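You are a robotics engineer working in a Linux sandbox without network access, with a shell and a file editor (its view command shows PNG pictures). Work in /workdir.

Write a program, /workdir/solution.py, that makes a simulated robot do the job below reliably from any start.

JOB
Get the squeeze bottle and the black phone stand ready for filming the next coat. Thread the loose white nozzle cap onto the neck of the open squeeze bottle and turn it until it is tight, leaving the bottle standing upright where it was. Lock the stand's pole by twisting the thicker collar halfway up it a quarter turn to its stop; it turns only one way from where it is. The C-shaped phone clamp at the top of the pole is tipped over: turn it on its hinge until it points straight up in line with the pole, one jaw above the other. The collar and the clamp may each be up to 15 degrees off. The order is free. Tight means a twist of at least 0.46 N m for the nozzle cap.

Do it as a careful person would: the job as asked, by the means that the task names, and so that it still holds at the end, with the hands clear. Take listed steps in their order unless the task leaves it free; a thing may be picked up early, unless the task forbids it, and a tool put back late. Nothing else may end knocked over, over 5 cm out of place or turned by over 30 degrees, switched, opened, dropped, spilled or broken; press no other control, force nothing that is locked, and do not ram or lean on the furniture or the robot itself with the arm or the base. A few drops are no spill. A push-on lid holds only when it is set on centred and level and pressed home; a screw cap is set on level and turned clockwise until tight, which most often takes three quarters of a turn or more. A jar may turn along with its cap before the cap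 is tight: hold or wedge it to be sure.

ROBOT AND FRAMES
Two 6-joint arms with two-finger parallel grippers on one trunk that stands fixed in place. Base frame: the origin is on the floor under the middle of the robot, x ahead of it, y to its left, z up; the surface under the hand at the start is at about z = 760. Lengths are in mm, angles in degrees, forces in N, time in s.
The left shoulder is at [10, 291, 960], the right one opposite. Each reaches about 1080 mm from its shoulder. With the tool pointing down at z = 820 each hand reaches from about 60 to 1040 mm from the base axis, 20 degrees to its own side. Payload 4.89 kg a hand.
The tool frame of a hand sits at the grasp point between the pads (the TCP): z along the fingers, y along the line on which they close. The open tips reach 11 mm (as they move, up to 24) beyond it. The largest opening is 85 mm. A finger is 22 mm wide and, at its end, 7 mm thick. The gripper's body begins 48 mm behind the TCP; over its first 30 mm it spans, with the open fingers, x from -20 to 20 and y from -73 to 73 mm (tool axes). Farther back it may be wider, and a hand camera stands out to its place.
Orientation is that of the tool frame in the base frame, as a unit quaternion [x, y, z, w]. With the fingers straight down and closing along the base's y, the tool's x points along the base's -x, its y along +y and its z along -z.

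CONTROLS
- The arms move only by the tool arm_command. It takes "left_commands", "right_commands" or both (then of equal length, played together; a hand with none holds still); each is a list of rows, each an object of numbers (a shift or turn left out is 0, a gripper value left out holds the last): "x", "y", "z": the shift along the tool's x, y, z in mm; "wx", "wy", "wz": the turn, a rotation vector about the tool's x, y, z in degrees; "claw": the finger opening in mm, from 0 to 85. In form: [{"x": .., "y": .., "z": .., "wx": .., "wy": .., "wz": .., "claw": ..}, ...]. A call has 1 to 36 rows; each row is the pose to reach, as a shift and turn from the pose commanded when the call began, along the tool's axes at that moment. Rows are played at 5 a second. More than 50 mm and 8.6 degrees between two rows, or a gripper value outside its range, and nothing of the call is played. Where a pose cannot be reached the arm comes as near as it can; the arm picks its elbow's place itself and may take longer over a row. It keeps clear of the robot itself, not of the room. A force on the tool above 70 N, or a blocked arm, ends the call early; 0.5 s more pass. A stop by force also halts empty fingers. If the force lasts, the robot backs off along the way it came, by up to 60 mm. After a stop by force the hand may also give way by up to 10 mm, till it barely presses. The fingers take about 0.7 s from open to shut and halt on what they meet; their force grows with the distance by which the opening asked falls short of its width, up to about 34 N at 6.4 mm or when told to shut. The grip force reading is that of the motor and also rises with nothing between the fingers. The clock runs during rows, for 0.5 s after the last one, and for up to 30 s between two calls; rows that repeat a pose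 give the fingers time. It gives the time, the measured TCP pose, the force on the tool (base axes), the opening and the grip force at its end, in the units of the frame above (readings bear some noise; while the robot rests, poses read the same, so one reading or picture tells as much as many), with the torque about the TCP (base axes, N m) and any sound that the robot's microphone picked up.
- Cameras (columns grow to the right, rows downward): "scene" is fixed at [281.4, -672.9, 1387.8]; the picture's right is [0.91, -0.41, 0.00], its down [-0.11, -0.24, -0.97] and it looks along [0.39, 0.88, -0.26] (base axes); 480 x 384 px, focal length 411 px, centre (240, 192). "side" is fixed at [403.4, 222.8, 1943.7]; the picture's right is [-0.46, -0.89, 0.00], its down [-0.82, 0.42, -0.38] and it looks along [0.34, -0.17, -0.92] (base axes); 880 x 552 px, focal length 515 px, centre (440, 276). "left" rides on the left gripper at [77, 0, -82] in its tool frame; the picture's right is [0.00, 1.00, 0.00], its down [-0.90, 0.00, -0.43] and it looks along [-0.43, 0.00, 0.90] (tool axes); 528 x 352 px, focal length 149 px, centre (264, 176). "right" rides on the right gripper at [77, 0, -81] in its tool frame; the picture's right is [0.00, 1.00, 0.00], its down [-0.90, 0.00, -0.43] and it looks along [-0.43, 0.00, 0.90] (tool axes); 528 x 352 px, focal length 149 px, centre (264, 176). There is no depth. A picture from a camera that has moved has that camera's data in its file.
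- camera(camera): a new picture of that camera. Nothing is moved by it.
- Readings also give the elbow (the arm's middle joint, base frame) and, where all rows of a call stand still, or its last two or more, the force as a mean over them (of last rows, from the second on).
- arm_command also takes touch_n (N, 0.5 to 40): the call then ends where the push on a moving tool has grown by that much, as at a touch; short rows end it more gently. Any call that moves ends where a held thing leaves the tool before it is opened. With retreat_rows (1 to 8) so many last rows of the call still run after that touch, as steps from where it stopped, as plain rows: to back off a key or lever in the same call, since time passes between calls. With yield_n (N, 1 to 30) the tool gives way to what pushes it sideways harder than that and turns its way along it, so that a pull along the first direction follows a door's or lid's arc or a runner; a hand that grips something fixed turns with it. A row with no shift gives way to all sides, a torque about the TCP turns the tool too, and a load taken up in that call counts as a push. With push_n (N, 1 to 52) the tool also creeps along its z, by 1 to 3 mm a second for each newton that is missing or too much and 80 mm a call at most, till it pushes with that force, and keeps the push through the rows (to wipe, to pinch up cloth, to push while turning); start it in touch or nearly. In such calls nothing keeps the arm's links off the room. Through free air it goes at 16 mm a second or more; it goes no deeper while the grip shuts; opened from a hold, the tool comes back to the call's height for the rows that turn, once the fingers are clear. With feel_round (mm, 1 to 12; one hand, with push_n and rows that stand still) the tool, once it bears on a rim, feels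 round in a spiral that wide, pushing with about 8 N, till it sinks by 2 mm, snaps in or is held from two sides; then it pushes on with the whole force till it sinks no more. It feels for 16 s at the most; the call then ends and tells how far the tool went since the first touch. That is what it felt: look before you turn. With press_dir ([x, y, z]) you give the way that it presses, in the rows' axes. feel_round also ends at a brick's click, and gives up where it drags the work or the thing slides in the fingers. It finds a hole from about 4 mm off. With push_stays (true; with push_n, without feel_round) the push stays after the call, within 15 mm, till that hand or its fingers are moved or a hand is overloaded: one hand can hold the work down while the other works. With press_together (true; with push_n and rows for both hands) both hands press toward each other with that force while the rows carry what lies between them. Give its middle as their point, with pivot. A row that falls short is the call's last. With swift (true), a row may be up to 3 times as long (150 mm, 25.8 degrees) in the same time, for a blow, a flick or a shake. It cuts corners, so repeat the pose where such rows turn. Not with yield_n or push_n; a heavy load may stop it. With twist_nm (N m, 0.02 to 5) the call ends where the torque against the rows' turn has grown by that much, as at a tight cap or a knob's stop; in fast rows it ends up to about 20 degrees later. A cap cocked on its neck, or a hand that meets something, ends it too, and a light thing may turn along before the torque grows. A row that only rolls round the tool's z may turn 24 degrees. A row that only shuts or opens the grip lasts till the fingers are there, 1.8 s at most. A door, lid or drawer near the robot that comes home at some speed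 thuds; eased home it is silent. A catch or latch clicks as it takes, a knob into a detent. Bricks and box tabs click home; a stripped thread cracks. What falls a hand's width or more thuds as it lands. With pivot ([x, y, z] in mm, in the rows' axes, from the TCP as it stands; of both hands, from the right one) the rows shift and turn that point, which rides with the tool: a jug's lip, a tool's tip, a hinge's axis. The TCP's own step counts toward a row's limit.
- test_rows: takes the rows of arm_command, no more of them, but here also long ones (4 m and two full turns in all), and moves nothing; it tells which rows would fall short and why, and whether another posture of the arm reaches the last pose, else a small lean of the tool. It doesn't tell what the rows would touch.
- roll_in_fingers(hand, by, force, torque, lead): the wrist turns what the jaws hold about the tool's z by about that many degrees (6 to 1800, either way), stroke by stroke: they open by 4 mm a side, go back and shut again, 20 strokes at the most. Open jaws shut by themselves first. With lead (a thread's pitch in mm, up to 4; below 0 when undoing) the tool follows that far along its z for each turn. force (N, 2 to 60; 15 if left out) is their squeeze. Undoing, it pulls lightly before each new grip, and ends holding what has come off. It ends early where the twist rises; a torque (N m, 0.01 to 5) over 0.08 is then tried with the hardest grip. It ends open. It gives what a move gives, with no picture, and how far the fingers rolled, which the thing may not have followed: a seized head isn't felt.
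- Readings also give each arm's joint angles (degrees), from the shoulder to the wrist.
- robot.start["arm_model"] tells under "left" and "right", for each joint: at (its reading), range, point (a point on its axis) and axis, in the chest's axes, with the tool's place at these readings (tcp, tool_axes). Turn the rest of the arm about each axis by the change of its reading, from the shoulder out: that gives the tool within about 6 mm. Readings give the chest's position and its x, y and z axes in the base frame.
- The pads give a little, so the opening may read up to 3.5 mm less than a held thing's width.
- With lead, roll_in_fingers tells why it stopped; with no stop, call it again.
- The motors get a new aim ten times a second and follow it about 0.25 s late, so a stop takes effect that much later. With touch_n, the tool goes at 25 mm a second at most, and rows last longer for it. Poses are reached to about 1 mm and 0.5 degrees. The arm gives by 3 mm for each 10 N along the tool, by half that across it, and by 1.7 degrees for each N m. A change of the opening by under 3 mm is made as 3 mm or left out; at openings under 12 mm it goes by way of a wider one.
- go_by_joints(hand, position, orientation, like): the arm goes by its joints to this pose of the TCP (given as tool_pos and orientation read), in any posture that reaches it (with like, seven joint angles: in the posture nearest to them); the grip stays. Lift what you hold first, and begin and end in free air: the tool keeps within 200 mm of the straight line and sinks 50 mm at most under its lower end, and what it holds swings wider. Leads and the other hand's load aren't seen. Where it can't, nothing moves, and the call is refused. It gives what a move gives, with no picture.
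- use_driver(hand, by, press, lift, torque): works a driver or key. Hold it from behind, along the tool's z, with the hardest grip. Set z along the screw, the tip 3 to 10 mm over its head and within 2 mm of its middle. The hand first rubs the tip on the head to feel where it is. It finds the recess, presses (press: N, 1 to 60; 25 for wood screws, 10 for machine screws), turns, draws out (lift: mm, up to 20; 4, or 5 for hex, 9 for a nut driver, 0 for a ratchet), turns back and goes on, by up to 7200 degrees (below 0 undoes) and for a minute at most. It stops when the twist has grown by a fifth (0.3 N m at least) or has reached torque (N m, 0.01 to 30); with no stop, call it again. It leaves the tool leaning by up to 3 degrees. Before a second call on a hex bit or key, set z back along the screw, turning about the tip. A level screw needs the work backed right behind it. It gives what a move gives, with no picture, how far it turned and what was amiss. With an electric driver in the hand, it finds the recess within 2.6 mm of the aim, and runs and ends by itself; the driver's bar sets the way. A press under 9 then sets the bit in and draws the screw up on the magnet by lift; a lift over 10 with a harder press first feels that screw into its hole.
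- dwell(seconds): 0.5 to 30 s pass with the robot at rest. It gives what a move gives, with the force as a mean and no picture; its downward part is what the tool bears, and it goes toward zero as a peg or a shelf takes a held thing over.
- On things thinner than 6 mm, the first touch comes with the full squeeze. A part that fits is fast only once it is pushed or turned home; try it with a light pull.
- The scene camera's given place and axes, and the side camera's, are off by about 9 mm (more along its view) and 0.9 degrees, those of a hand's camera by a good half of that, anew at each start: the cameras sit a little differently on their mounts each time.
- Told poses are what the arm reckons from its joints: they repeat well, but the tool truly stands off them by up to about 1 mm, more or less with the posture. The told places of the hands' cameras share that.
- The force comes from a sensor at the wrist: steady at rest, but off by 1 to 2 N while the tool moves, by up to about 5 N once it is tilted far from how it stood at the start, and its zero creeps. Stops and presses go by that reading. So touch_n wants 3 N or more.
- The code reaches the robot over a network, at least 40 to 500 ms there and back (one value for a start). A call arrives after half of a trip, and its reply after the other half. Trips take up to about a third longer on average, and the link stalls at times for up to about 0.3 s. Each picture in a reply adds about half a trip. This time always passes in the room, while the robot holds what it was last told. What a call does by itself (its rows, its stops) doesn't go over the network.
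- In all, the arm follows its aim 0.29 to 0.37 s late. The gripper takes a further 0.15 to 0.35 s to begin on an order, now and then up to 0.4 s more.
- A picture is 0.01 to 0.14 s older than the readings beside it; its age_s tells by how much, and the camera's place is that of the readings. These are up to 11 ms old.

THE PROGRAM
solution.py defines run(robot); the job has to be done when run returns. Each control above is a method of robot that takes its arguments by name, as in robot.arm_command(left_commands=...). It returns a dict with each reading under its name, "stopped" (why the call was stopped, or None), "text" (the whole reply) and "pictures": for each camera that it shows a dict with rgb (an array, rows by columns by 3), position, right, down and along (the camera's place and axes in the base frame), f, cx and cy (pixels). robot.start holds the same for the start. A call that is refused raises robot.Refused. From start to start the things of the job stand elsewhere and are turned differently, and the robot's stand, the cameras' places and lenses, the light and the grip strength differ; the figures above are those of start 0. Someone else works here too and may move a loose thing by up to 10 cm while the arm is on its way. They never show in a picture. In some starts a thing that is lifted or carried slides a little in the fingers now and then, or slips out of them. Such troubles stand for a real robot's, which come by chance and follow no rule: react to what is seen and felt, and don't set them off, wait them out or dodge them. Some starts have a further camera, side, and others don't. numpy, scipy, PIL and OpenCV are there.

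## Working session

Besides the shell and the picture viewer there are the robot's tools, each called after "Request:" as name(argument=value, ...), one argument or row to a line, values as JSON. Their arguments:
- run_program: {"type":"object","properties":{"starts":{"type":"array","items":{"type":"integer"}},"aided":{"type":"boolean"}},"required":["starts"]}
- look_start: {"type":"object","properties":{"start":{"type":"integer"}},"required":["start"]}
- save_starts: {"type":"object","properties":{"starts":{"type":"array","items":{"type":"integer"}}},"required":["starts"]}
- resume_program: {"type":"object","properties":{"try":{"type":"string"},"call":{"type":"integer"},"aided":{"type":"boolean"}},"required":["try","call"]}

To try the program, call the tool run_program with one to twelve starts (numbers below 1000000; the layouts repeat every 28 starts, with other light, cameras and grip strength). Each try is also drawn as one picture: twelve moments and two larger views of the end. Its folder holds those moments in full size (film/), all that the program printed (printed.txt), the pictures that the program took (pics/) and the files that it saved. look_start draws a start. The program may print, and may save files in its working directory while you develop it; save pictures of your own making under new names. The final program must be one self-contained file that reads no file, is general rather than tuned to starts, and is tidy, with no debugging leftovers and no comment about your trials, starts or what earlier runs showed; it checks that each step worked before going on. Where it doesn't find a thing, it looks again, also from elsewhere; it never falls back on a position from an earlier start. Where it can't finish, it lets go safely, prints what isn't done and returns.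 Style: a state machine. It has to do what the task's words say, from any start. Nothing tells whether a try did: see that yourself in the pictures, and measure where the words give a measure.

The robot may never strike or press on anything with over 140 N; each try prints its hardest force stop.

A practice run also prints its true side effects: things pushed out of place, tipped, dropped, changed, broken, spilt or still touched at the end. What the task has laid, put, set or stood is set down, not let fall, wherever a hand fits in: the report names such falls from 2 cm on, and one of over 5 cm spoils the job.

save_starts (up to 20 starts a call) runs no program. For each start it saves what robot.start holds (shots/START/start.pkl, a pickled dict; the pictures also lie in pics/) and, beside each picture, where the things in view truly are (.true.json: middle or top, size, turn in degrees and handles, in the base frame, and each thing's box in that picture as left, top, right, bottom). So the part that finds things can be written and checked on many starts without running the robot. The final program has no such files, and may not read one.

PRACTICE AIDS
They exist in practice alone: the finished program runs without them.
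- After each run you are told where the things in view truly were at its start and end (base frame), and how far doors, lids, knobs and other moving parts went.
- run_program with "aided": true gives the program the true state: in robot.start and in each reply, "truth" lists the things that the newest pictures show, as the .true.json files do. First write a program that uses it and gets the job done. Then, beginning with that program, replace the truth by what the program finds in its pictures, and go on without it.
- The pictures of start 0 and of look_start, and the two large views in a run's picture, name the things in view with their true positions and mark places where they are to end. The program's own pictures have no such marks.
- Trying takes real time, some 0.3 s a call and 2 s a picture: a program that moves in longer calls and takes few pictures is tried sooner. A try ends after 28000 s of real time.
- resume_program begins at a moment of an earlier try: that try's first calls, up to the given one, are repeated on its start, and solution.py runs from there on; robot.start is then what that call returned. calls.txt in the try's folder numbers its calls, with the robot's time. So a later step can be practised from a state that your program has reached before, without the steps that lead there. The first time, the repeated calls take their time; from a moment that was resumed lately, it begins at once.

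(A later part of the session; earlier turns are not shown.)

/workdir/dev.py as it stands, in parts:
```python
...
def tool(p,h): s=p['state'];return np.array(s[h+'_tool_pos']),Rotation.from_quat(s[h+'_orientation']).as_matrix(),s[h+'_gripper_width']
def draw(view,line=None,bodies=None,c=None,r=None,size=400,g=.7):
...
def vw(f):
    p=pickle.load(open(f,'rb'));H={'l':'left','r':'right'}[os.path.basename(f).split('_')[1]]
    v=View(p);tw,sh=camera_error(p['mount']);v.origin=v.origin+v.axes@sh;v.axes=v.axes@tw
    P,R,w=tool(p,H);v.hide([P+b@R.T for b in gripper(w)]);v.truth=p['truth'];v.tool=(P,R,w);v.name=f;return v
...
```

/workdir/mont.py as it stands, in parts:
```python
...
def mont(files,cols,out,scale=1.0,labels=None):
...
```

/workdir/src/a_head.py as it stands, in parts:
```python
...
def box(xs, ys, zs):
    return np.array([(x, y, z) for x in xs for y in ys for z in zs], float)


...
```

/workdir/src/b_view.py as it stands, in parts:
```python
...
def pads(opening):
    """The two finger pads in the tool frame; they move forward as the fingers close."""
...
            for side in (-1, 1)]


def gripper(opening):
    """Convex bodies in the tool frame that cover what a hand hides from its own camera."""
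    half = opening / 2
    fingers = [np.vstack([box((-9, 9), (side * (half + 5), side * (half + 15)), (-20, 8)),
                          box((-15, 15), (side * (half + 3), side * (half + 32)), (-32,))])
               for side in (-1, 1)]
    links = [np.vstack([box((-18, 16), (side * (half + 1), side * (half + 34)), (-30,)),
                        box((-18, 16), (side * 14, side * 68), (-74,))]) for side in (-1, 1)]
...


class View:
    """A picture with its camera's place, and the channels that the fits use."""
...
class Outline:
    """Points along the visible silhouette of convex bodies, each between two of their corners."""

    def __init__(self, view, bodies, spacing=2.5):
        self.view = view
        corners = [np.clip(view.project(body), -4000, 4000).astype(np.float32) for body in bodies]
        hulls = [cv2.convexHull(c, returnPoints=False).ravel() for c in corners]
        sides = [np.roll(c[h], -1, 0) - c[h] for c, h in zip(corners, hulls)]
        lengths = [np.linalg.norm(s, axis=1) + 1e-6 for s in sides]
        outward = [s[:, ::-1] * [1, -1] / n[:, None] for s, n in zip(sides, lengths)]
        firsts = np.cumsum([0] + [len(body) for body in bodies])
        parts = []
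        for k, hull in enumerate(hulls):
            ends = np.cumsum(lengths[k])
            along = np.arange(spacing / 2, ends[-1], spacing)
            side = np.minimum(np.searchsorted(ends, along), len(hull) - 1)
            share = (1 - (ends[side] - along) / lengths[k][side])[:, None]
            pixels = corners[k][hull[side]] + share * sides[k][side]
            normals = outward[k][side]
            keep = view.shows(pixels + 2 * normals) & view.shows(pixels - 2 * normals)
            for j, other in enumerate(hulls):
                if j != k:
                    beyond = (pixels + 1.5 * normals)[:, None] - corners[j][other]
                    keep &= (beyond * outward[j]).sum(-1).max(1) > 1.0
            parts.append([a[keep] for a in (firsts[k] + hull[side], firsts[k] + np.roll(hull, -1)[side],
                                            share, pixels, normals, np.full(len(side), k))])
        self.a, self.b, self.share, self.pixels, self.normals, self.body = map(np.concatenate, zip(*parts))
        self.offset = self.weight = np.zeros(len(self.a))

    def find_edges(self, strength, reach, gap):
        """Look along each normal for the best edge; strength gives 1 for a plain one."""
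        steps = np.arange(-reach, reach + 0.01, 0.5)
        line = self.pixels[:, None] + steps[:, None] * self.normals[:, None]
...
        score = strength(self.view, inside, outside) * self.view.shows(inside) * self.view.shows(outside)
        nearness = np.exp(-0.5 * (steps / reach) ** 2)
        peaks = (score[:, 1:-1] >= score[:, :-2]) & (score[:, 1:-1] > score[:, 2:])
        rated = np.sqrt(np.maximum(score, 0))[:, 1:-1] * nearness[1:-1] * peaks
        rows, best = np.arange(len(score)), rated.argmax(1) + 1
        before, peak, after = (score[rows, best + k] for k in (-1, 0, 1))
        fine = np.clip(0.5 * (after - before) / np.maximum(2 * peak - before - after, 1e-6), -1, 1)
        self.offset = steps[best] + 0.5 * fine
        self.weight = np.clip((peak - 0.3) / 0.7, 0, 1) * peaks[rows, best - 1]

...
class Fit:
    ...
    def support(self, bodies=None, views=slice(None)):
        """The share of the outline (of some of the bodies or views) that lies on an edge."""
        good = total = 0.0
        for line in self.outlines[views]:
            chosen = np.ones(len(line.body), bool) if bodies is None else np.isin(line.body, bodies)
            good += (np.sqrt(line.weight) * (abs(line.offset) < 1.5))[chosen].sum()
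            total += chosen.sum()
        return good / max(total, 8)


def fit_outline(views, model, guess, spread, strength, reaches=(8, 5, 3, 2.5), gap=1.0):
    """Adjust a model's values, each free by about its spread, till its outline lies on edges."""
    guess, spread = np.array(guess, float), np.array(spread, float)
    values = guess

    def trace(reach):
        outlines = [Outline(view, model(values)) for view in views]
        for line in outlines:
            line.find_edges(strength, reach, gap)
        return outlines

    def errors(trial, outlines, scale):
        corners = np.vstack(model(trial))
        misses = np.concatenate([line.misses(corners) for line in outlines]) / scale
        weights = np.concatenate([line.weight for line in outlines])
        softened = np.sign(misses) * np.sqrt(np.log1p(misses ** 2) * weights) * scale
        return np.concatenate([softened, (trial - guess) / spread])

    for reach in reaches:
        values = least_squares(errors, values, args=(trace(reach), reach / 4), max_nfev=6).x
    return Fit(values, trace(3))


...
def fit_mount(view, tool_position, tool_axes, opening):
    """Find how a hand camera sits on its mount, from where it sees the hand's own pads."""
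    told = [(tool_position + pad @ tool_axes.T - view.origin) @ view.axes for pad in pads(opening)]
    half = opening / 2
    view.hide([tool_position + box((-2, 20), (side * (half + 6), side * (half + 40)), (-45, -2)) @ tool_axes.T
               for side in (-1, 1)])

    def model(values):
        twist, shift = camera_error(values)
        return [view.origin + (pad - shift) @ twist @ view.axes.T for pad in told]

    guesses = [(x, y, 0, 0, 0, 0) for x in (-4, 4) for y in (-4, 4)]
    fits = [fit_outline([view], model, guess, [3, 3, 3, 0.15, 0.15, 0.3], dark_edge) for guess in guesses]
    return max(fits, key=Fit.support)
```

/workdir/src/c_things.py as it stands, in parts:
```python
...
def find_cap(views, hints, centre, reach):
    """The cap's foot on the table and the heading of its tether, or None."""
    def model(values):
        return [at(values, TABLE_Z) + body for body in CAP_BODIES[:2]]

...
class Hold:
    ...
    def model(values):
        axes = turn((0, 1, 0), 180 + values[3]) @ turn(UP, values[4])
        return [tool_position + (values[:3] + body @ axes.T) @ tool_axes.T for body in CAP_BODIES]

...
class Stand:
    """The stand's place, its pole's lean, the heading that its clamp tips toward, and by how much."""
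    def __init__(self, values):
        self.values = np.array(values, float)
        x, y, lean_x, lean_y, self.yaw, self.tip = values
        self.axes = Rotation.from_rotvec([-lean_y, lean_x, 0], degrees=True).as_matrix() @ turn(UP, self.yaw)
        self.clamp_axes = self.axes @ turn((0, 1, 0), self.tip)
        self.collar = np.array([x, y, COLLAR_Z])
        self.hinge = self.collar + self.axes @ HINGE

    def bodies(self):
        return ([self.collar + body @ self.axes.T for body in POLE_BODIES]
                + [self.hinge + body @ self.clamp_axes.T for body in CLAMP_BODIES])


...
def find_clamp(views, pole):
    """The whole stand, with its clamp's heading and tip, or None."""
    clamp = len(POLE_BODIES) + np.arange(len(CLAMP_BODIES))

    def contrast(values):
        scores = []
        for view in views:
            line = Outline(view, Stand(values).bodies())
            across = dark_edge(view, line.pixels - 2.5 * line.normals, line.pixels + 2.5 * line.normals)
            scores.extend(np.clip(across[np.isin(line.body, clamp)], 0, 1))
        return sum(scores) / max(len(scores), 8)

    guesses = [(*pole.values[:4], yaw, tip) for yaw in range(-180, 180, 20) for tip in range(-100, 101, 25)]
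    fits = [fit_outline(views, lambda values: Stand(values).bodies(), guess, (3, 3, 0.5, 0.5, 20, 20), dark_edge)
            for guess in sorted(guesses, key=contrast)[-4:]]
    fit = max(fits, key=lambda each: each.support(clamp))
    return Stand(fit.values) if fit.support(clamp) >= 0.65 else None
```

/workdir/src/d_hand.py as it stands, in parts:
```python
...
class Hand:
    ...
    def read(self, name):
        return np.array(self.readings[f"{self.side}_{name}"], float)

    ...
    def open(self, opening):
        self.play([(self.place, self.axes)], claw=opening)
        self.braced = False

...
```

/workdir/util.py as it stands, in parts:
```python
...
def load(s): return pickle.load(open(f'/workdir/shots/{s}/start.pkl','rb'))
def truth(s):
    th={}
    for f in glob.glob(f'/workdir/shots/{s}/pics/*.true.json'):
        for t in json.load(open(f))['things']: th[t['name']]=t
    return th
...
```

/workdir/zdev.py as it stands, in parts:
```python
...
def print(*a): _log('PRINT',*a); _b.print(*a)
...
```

View /workdir/v/a.png

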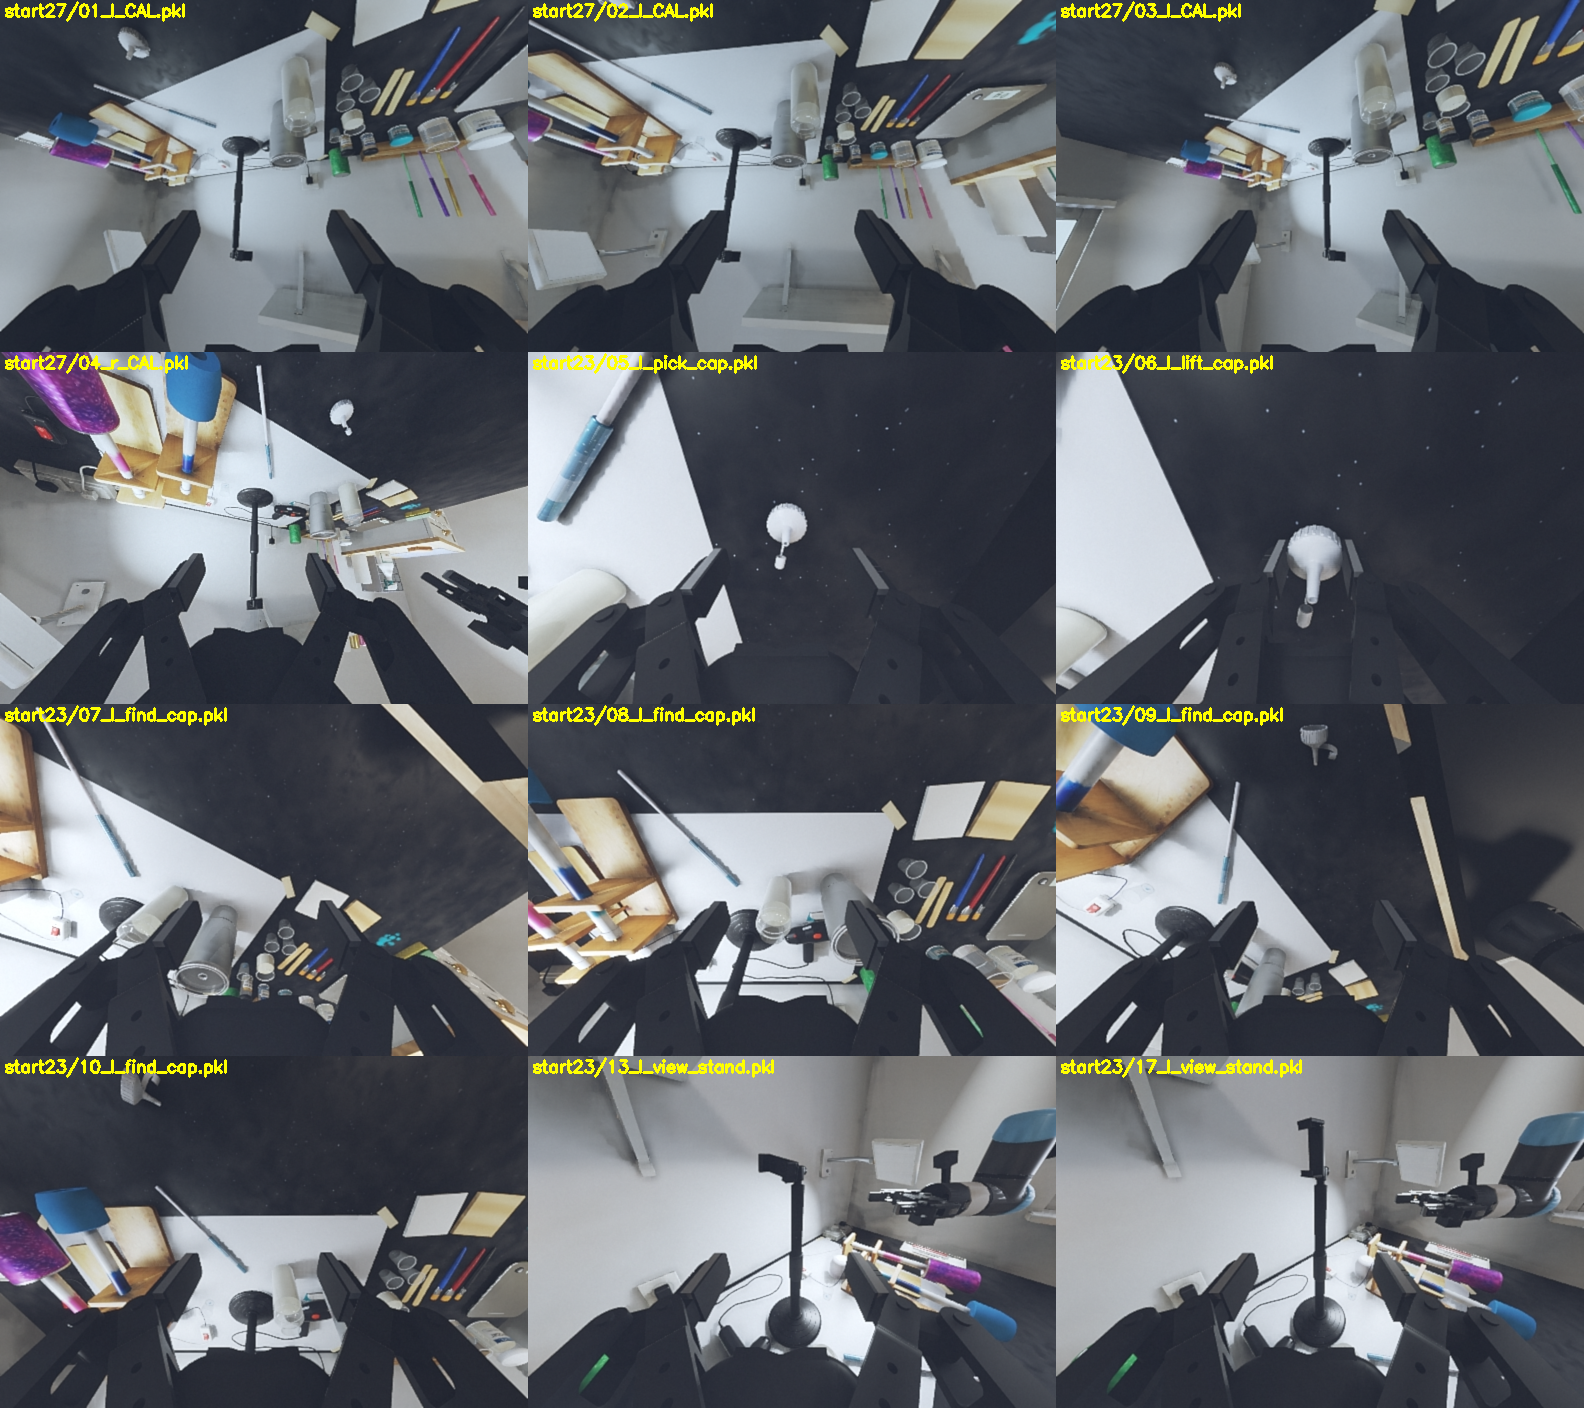

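```bash
cd /workdir && python - <<'E'
s=open('src/b_view.py').read()
a=s.index("    guesses = [(x, y, 0, 0, 0, 0)")
s=s[:a]+'''    shifts = np.arange(-16, 17, 4)
    guesses = sorted(((*shift, 0, 0, 0) for shift in box(shifts, shifts, shifts[::2])),
                     key=lambda guess: Outline(view, model(np.array(guess))).contrast(dark_edge, 4))
    fits = [fit_outline([view], model, guess, (6, 6, 6, 0.15, 0.15, 0.3), dark_edge) for guess in guesses[-6:]]
    return max(fits, key=Fit.support)


'''
s=s.replace('''    def find_edges(self''','''    def contrast(self, strength, gap, bodies=None):
        """A rough rating, from 0 to 1, by how the picture differs at some gap inside and outside."""
        across = strength(self.view, self.pixels - gap * self.normals, self.pixels + gap * self.normals)
        chosen = self.of(bodies)
        return np.clip(across[chosen], 0, 1).sum() / max(chosen.sum(), 8)

    def of(self, bodies):
        return np.ones(len(self.body), bool) if bodies is None else np.isin(self.body, bodies)

    def find_edges(self''')
s=s.replace("""chosen = np.ones(len(line.body), bool) if bodies is None else np.isin(line.body, bodies)""","chosen = line.of(bodies)")
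# the pads' outer sides merge with the fingers
a=s.index("    told = [(tool_position");b=s.index("    def model(values):\n        twist")
s=s[:a]+'''    half = opening / 2
    fingers = [box((-8, 13), (side * (half + 5), side * (half + 30)), (-34, 3)) for side in (-1, 1)]
    told = [(tool_position + body @ tool_axes.T - view.origin) @ view.axes for body in pads(opening) + fingers]

'''+s[b:]
s=s.replace("def __init__(self, view, bodies, spacing=2.5):","def __init__(self, view, bodies, screens=0, spacing=2.5):")
s=s.replace('''"""Points along the visible silhouette of convex bodies, each between two of their corners."""''','''"""Points along the visible silhouette of convex bodies, each between two of their corners.

    The last few bodies may be mere screens: they hide the others, but are not traced themselves.
    """''')
s=s.replace("for k, hull in enumerate(hulls):\n            ends","for k, hull in enumerate(hulls[:len(hulls) - screens]):\n            ends")
s=s.replace("reaches=(8, 5, 3, 2.5), gap=1.0):","reaches=(8, 5, 3, 2.5), gap=1.0, screens=0):").replace("Outline(view, model(values)) for view","Outline(view, model(values), screens) for view")
s=s.replace("Outline(view, model(np.array(guess))).contrast","Outline(view, model(np.array(guess)), screens=2).contrast").replace("0.3), dark_edge) for guess in guesses[-6:]]","0.3), dark_edge, screens=2)\n            for guess in guesses[-6:]]")
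open('src/b_view.py','w').write(s)
s=open('src/c_things.py').read()
a=s.index("        scores = []");b=s.index("    guesses = [(*pole")
s=s[:a]+"        return sum(Outline(view, Stand(values).bodies()).contrast(dark_edge, 2.5, clamp) for view in views)\n\n"+s[b:]
open('src/c_things.py','w').write(s)
E
cat > t2.py <<'E'
from dev import *
ims=[]
for f in sorted(glob.glob('runs/01[12]_*/*CAL.pkl')):
    p=pickle.load(open(f,'rb'));H='left' if '_l_' in f else 'right';v=View(p);t=time.time()
    ft=fit_mount(v,*tool(p,H));print(f[9:-8],ft.values[[0,1,2,5]],round(ft.support(),2),round(time.time()-t,1))
    if 'start27/0' in f or 'start23' in f: ims.append(draw(v,ft.outlines[0],c=(264,235),r=110,size=600)[120:480])
mont(ims,3,'v/a.png')
print(vw('runs/012_start23/09_l_find_cap.pkl').truth['nozzle cap'],vw('runs/012_start23/09_l_find_cap.pkl').truth['bottle tip cap'])
E
python t2.py
```

```text
start2/01_l [-0.45 -4.5  -6.47 -0.3 ] 0.97 0.3
start2/02_r [-1.12  0.07  2.13  0.18] 0.92 0.3
start10/01_l [ -3.3   -0.95 -13.21   0.21] 0.92 0.3
start10/02_l [ -4.61  -2.86 -16.76   0.06] 0.75 0.3
start10/03_l [ -3.01  -0.87 -13.53   0.18] 0.9 0.3
start10/04_r [-0.71 -1.23  7.48  0.08] 0.86 0.3
start16/01_l [-4.93  2.22  8.53 -0.06] 0.93 0.3
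start16/02_r [ 3.44  0.2  -1.47  0.02] 0.97 0.3
start23/01_l [ 3.24  9.69  8.14 -0.06] 0.98 0.3
start23/02_r [ 0.09 -2.58  5.3  -0.12] 0.95 0.3
start26/01_l [-4.13 -3.52  5.75  0.06] 0.93 0.3
start26/02_r [-4.66 -1.78 -5.36 -0.02] 0.91 0.3
start27/01_l [ 0.1  -0.04 17.88  0.09] 0.91 0.3
start27/02_l [ 0.35  0.07 17.82  0.09] 0.79 0.3
start27/03_l [ 0.05  0.3  17.82  0.07] 0.91 0.3
start27/04_r [ 7.33 -0.04 -7.08  0.02] 0.95 0.3
start27/05_r [ 6.87 -0.11 -6.28  0.04] 0.94 0.3
start27/06_r [ 6.82  0.35 -6.97  0.08] 0.93 0.3
start4/01_l [ 0.03 -2.01 -9.17  0.06] 0.86 0.3
start4/02_l [ -1.28  -4.77 -14.78   0.12] 0.71 0.3
start4/03_l [ 0.22 -2.1  -9.08  0.04] 0.88 0.3
start4/04_r [ 1.2  -0.73  0.18  0.14] 0.96 0.3
start5/01_l [ 3.34 -2.67 -7.75 -0.11] 0.95 0.3
start5/02_r [ 3.79  2.68 -6.27 -0.01] 0.86 0.3
start6/01_l [ 2.05  2.35  8.42 -0.2 ] 0.96 0.3
start6/02_r [ 3.73  0.81  5.11 -0.21] 0.96 0.3
start8/01_l [-1.06  0.7   2.43 -0.07] 0.97 0.3
start8/02_r [ 2.81 -0.34 -0.6   0.02] 0.92 0.3
start9/01_l [ 3.27 -0.34 -5.67  0.03] 0.86 0.3
start9/02_l [ 3.73 -0.18 -5.6   0.03] 0.85 0.3
start9/03_l [ 3.48 -0.29 -5.63 -0.06] 0.85 0.3
start9/04_r [-0.44 -1.35 13.68  0.43] 0.9 0.3
start9/05_r [-0.44 -1.31 13.84  0.33] 0.87 0.3
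start9/06_r [-0.31 -0.69 13.8   0.39] 0.9 0.3
{'name': 'nozzle cap', 'centre': [325.0, -159.0, 774.0], 'size': [42.0, 42.0, 47.0], 'yaw': -32.0, 'tilt': 118, 'foot_top_z': [741.0, 806.0]} {'name': 'bottle tip cap', 'centre': [303.0, -140.0, 768.0], 'handles': [[303.0, -136.0, 765.0]], 'moves': 'turns', 'axis': [0.15, 0.46, 0.88], 'pivot': [316.0, -157.0, 774.0], 'now': 73.3, 'shut_open': [0.0, 100.0]}
```

View /workdir/v/a.png

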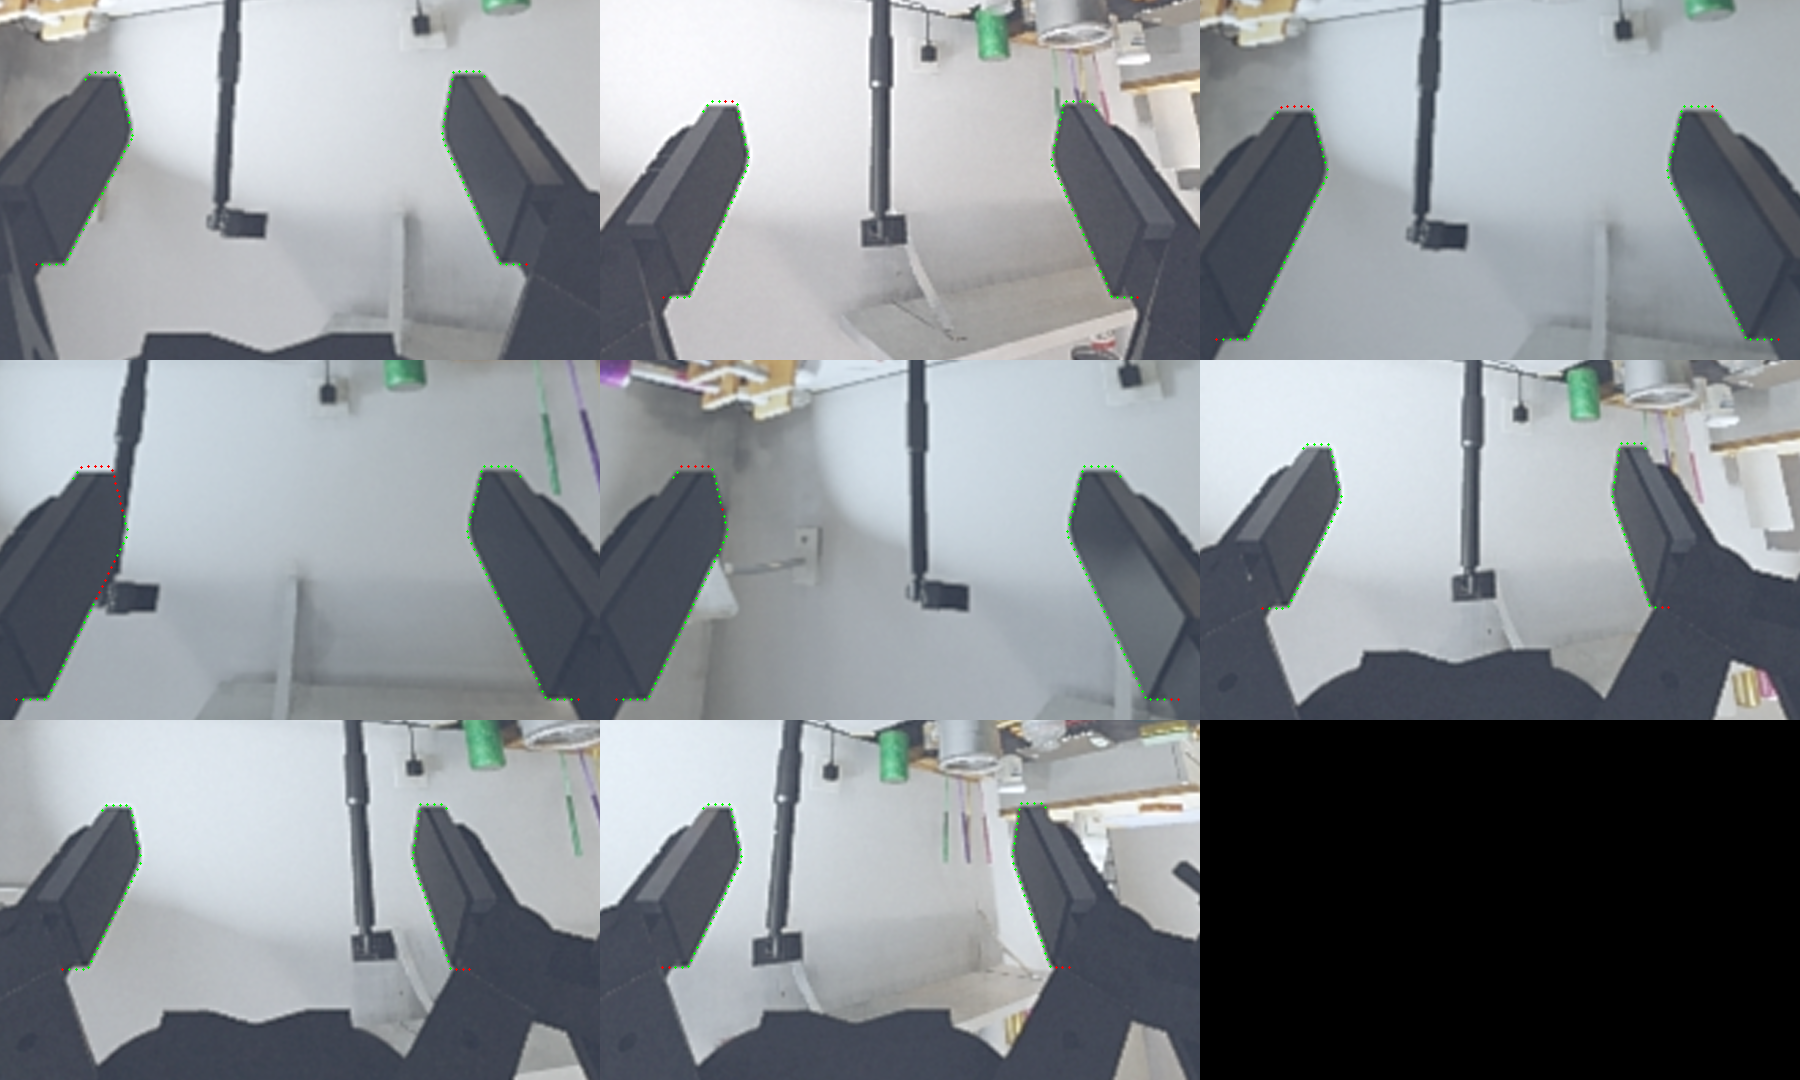

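```bash
cd /workdir && ls && wc -l src/*.py && cat build.sh && cat src/a_head.py src/b_view.py
```

```text
ba.py
build.sh
dev.py
ex1.py
ex2.py
ex3.py
ex4.py
ex5.py
ex6.py
ex7.py
ex8.py
kin.py
lib0.py
lib1.py
mont.py
pics
pr.sh
runs
shots
sm.py
solution.py
src
start0
summ.py
t1.py
t2.py
t3.py
t4.py
t5.py
t6.py
util.py
v
zdev.py
   94 src/a_head.py
  198 src/b_view.py
  187 src/c_things.py
  116 src/d_hand.py
  389 src/e_job.py
  984 total
cat src/*.py > solution.py; [ "$1" = dev ] && cat zdev.py >> solution.py; python -m pyflakes solution.py 2>/dev/null; python -c "import solution"; wc -l solution.py
"""Cap the squeeze bottle, lock the phone stand's collar and set its clamp upright.

The left hand threads the cap on while the right hand holds the bottle.  Then the right hand
takes the collar and the left hand the clamp, and each steadies the stand while the other turns.
Things are located by fitting their outlines to the hand cameras' pictures.

Lengths are in mm, angles in degrees, forces in N and torques in N m, all in the base frame.
"""
import math
from collections import Counter
from dataclasses import dataclass
from enum import Enum, auto

import cv2
import numpy as np
from scipy import ndimage
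from scipy.optimize import least_squares
from scipy.spatial.transform import Rotation

TABLE_Z = 760.0
UP = np.array([0.0, 0.0, 1.0])


# ---------------------------------------------------------------------------------------------
# Geometry
# ---------------------------------------------------------------------------------------------

def norm(vector):
    return float(np.linalg.norm(vector))


def unit(vector):
    return np.asarray(vector, float) / norm(vector)


def wrap(angle, period=360.0):
    return (angle + period / 2) % period - period / 2


def heading(yaw):
    return np.array([math.cos(math.radians(yaw)), math.sin(math.radians(yaw)), 0.0])


def yaw_of(vector):
    return math.degrees(math.atan2(vector[1], vector[0]))


def at(place, z):
    return np.array([place[0], place[1], z], float)


def turn(axis, angle):
    return Rotation.from_rotvec(unit(axis) * angle, degrees=True).as_matrix()


def angle_between(a, b):
    return math.degrees(math.acos(np.clip(unit(a) @ unit(b), -1, 1)))


def frame(z, x):
    """The axes (as columns) with the given z, and x as near as can be to the given one."""
    z = unit(z)
    x = unit(x - z * (x @ z))
    return np.column_stack([x, np.cross(z, x), z])


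def overhand(yaw, pitch=90.0):
    """Tool axes with the fingers pitched down toward yaw and the camera behind and below."""
    return turn(heading(yaw + 90), pitch) @ frame(heading(yaw), -UP)


def level(yaw, pitch=0.0):
    """Tool axes with the fingers toward yaw and the camera on top."""
    return turn(heading(yaw + 90), pitch) @ frame(heading(yaw), UP)


def box(xs, ys, zs):
    return np.array([(x, y, z) for x in xs for y in ys for z in zs], float)


def lathe(*rings, sides=24):
    """The corners of a convex body of revolution about z, from (radius, height) pairs."""
    angles = np.linspace(0, 2 * math.pi, sides, endpoint=False)
    return np.vstack([np.column_stack([r * np.cos(angles), r * np.sin(angles), np.full(sides, z)])
                      for r, z in rings])


def grid(centre, reach, step):
    """Places on the table round a centre, as an array of rows by columns by 3."""
    xs, ys = (np.arange(c - r, c + r + 1e-6, step) for c, r in zip(centre[:2], np.broadcast_to(reach, 2)))
    x, y = np.meshgrid(xs, ys, indexing="ij")
    return np.stack([x, y, np.full_like(x, TABLE_Z)], -1)


# ---------------------------------------------------------------------------------------------
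# Pictures and outline fitting
# ---------------------------------------------------------------------------------------------

def pads(opening):
    """The two finger pads in the tool frame; they move forward as the fingers close."""
    tip = np.interp(opening, [0, 20, 43, 60, 70, 85], [24, 23.5, 21.5, 18.5, 16, 10.5])
    return [box((-10.5, 10.5), (side * (opening / 2 + 0.15), side * (opening / 2 + 7)), (tip - 36.5, tip))
            for side in (-1, 1)]


def gripper(opening):
    """Convex bodies in the tool frame that cover what a hand hides from its own camera."""
    half = opening / 2
    fingers = [np.vstack([box((-9, 9), (side * (half + 5), side * (half + 15)), (-20, 8)),
                          box((-15, 15), (side * (half + 3), side * (half + 32)), (-32,))])
               for side in (-1, 1)]
    links = [np.vstack([box((-18, 16), (side * (half + 1), side * (half + 34)), (-30,)),
                        box((-18, 16), (side * 14, side * 68), (-74,))]) for side in (-1, 1)]
    return pads(opening) + fingers + links + [box((-36, 30), (-40, 40), (-85, -56))]


class View:
    """A picture with its camera's place, and the channels that the fits use."""

    def __init__(self, picture):
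        self.rgb = np.asarray(picture["rgb"], np.float32)
        self.origin = np.array(picture["position"], float)
        self.axes = np.column_stack([picture["right"], picture["down"], picture["along"]])
        self.focal = picture["f"]
        self.middle = np.array([picture["cx"], picture["cy"]]) - 0.5
        self.clear = np.ones(self.rgb.shape[:2], np.float32)
        grey = cv2.GaussianBlur(self.rgb.mean(2), (0, 0), 0.6)
        black, white = np.percentile(grey, [3, 98])
        self.light = (grey - black) / max(white - black, 110.0)
        logs = np.log(cv2.GaussianBlur(self.rgb, (0, 0), 0.9) + 5)
        tints = logs[..., :2] - logs[..., 1:]
        self.red, self.yellow = (tints - np.median(tints[grey > 0.3 * black + 0.7 * white], 0)).transpose(2, 0, 1)

    def project(self, points):
        local = (points - self.origin) @ self.axes
        return self.middle + self.focal * local[..., :2] / np.maximum(local[..., 2:], 1.0)

    def on_level(self, pixel, z):
        """The point at height z that a pixel shows."""
        ray = self.axes @ np.append((np.asarray(pixel) - self.middle) / self.focal, 1)
        return self.origin + ray * (z - self.origin[2]) / ray[2]

    def cover(self, bodies):
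        mask = np.zeros(self.clear.shape, np.uint8)
        for body in bodies:
            corners = np.round(np.clip(self.project(body), -4000, 4000) * 8).astype(np.int32)
            cv2.fillConvexPoly(mask, cv2.convexHull(corners), 1, shift=3)
        return mask

    def hide(self, bodies):
        self.clear *= 1 - cv2.dilate(self.cover(bodies), np.ones((3, 3), np.uint8))

    def shows(self, pixels):
        return sample(self.clear, pixels, mode="constant") > 0.99


def sample(channel, pixels, mode="nearest"):
    return ndimage.map_coordinates(channel, [pixels[..., 1], pixels[..., 0]], order=1, mode=mode)


class Outline:
    """Points along the visible silhouette of convex bodies, each between two of their corners.

    The last few bodies may be mere screens: they hide the others, but are not traced themselves.
    """

    def __init__(self, view, bodies, screens=0, spacing=2.5):
        self.view = view
        corners = [np.clip(view.project(body), -4000, 4000).astype(np.float32) for body in bodies]
        hulls = [cv2.convexHull(c, returnPoints=False).ravel() for c in corners]
        sides = [np.roll(c[h], -1, 0) - c[h] for c, h in zip(corners, hulls)]
        lengths = [np.linalg.norm(s, axis=1) + 1e-6 for s in sides]
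        outward = [s[:, ::-1] * [1, -1] / n[:, None] for s, n in zip(sides, lengths)]
        firsts = np.cumsum([0] + [len(body) for body in bodies])
        parts = []
        for k, hull in enumerate(hulls[:len(hulls) - screens]):
            ends = np.cumsum(lengths[k])
            along = np.arange(spacing / 2, ends[-1], spacing)
            side = np.minimum(np.searchsorted(ends, along), len(hull) - 1)
            share = (1 - (ends[side] - along) / lengths[k][side])[:, None]
            pixels = corners[k][hull[side]] + share * sides[k][side]
            normals = outward[k][side]
            keep = view.shows(pixels + 2 * normals) & view.shows(pixels - 2 * normals)
            for j, other in enumerate(hulls):
                if j != k:
                    beyond = (pixels + 1.5 * normals)[:, None] - corners[j][other]
                    keep &= (beyond * outward[j]).sum(-1).max(1) > 1.0
            parts.append([a[keep] for a in (firsts[k] + hull[side], firsts[k] + np.roll(hull, -1)[side],
                                            share, pixels, normals, np.full(len(side), k))])
        self.a, self.b, self.share, self.pixels, self.normals, self.body = map(np.concatenate, zip(*parts))
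        self.offset = self.weight = np.zeros(len(self.a))

    def contrast(self, strength, gap, bodies=None):
        """A rough rating, from 0 to 1, by how the picture differs at some gap inside and outside."""
        across = strength(self.view, self.pixels - gap * self.normals, self.pixels + gap * self.normals)
        chosen = self.of(bodies)
        return np.clip(across[chosen], 0, 1).sum() / max(chosen.sum(), 8)

    def of(self, bodies):
        return np.ones(len(self.body), bool) if bodies is None else np.isin(self.body, bodies)

    def find_edges(self, strength, reach, gap):
        """Look along each normal for the best edge; strength gives 1 for a plain one."""
        steps = np.arange(-reach, reach + 0.01, 0.5)
        line = self.pixels[:, None] + steps[:, None] * self.normals[:, None]
        inside, outside = line - gap * self.normals[:, None], line + gap * self.normals[:, None]
        score = strength(self.view, inside, outside) * self.view.shows(inside) * self.view.shows(outside)
        nearness = np.exp(-0.5 * (steps / reach) ** 2)
        peaks = (score[:, 1:-1] >= score[:, :-2]) & (score[:, 1:-1] > score[:, 2:])
        rated = np.sqrt(np.maximum(score, 0))[:, 1:-1] * nearness[1:-1] * peaks
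        rows, best = np.arange(len(score)), rated.argmax(1) + 1
        before, peak, after = (score[rows, best + k] for k in (-1, 0, 1))
        fine = np.clip(0.5 * (after - before) / np.maximum(2 * peak - before - after, 1e-6), -1, 1)
        self.offset = steps[best] + 0.5 * fine
        self.weight = np.clip((peak - 0.3) / 0.7, 0, 1) * peaks[rows, best - 1]

    def misses(self, corners):
        """How far, in pixels, the found edges lie outside the outline through these corners."""
        pixels = self.view.project(corners)
        moved = pixels[self.a] * (1 - self.share) + pixels[self.b] * self.share - self.pixels
        return self.offset - (moved * self.normals).sum(1)


@dataclass
class Fit:
    values: np.ndarray
    outlines: list

    def support(self, bodies=None, views=slice(None)):
        """The share of the outline (of some of the bodies or views) that lies on an edge."""
        good = total = 0.0
        for line in self.outlines[views]:
            chosen = line.of(bodies)
            good += (np.sqrt(line.weight) * (abs(line.offset) < 1.5))[chosen].sum()
            total += chosen.sum()
        return good / max(total, 8)


def fit_outline(views, model, guess, spread, strength, reaches=(8, 5, 3, 2.5), gap=1.0, screens=0):
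    """Adjust a model's values, each free by about its spread, till its outline lies on edges."""
    guess, spread = np.array(guess, float), np.array(spread, float)
    values = guess

    def trace(reach):
        outlines = [Outline(view, model(values), screens) for view in views]
        for line in outlines:
            line.find_edges(strength, reach, gap)
        return outlines

    def errors(trial, outlines, scale):
        corners = np.vstack(model(trial))
        misses = np.concatenate([line.misses(corners) for line in outlines]) / scale
        weights = np.concatenate([line.weight for line in outlines])
        softened = np.sign(misses) * np.sqrt(np.log1p(misses ** 2) * weights) * scale
        return np.concatenate([softened, (trial - guess) / spread])

    for reach in reaches:
        values = least_squares(errors, values, args=(trace(reach), reach / 4), max_nfev=6).x
    return Fit(values, trace(3))


def fall(channel, inside, outside):
    return sample(channel, inside) - sample(channel, outside)


def dark_edge(view, inside, outside):
    return -fall(view.light, inside, outside) / 0.15


def camera_error(values):
    """The turn and shift, in a camera's own axes, by which it sits off its told place."""
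    return Rotation.from_rotvec(values[3:], degrees=True).as_matrix(), values[:3]


def fit_mount(view, tool_position, tool_axes, opening):
    """Find how a hand camera sits on its mount, from where it sees the hand's own pads."""
    half = opening / 2
    fingers = [box((-8, 13), (side * (half + 5), side * (half + 30)), (-34, 3)) for side in (-1, 1)]
    told = [(tool_position + body @ tool_axes.T - view.origin) @ view.axes for body in pads(opening) + fingers]

    def model(values):
        twist, shift = camera_error(values)
        return [view.origin + (pad - shift) @ twist @ view.axes.T for pad in told]

    shifts = np.arange(-16, 17, 4)
    guesses = sorted(((*shift, 0, 0, 0) for shift in box(shifts, shifts, shifts[::2])),
                     key=lambda guess: Outline(view, model(np.array(guess)), screens=2).contrast(dark_edge, 4))
    fits = [fit_outline([view], model, guess, (6, 6, 6, 0.15, 0.15, 0.3), dark_edge, screens=2)
            for guess in guesses[-6:]]
    return max(fits, key=Fit.support)
```

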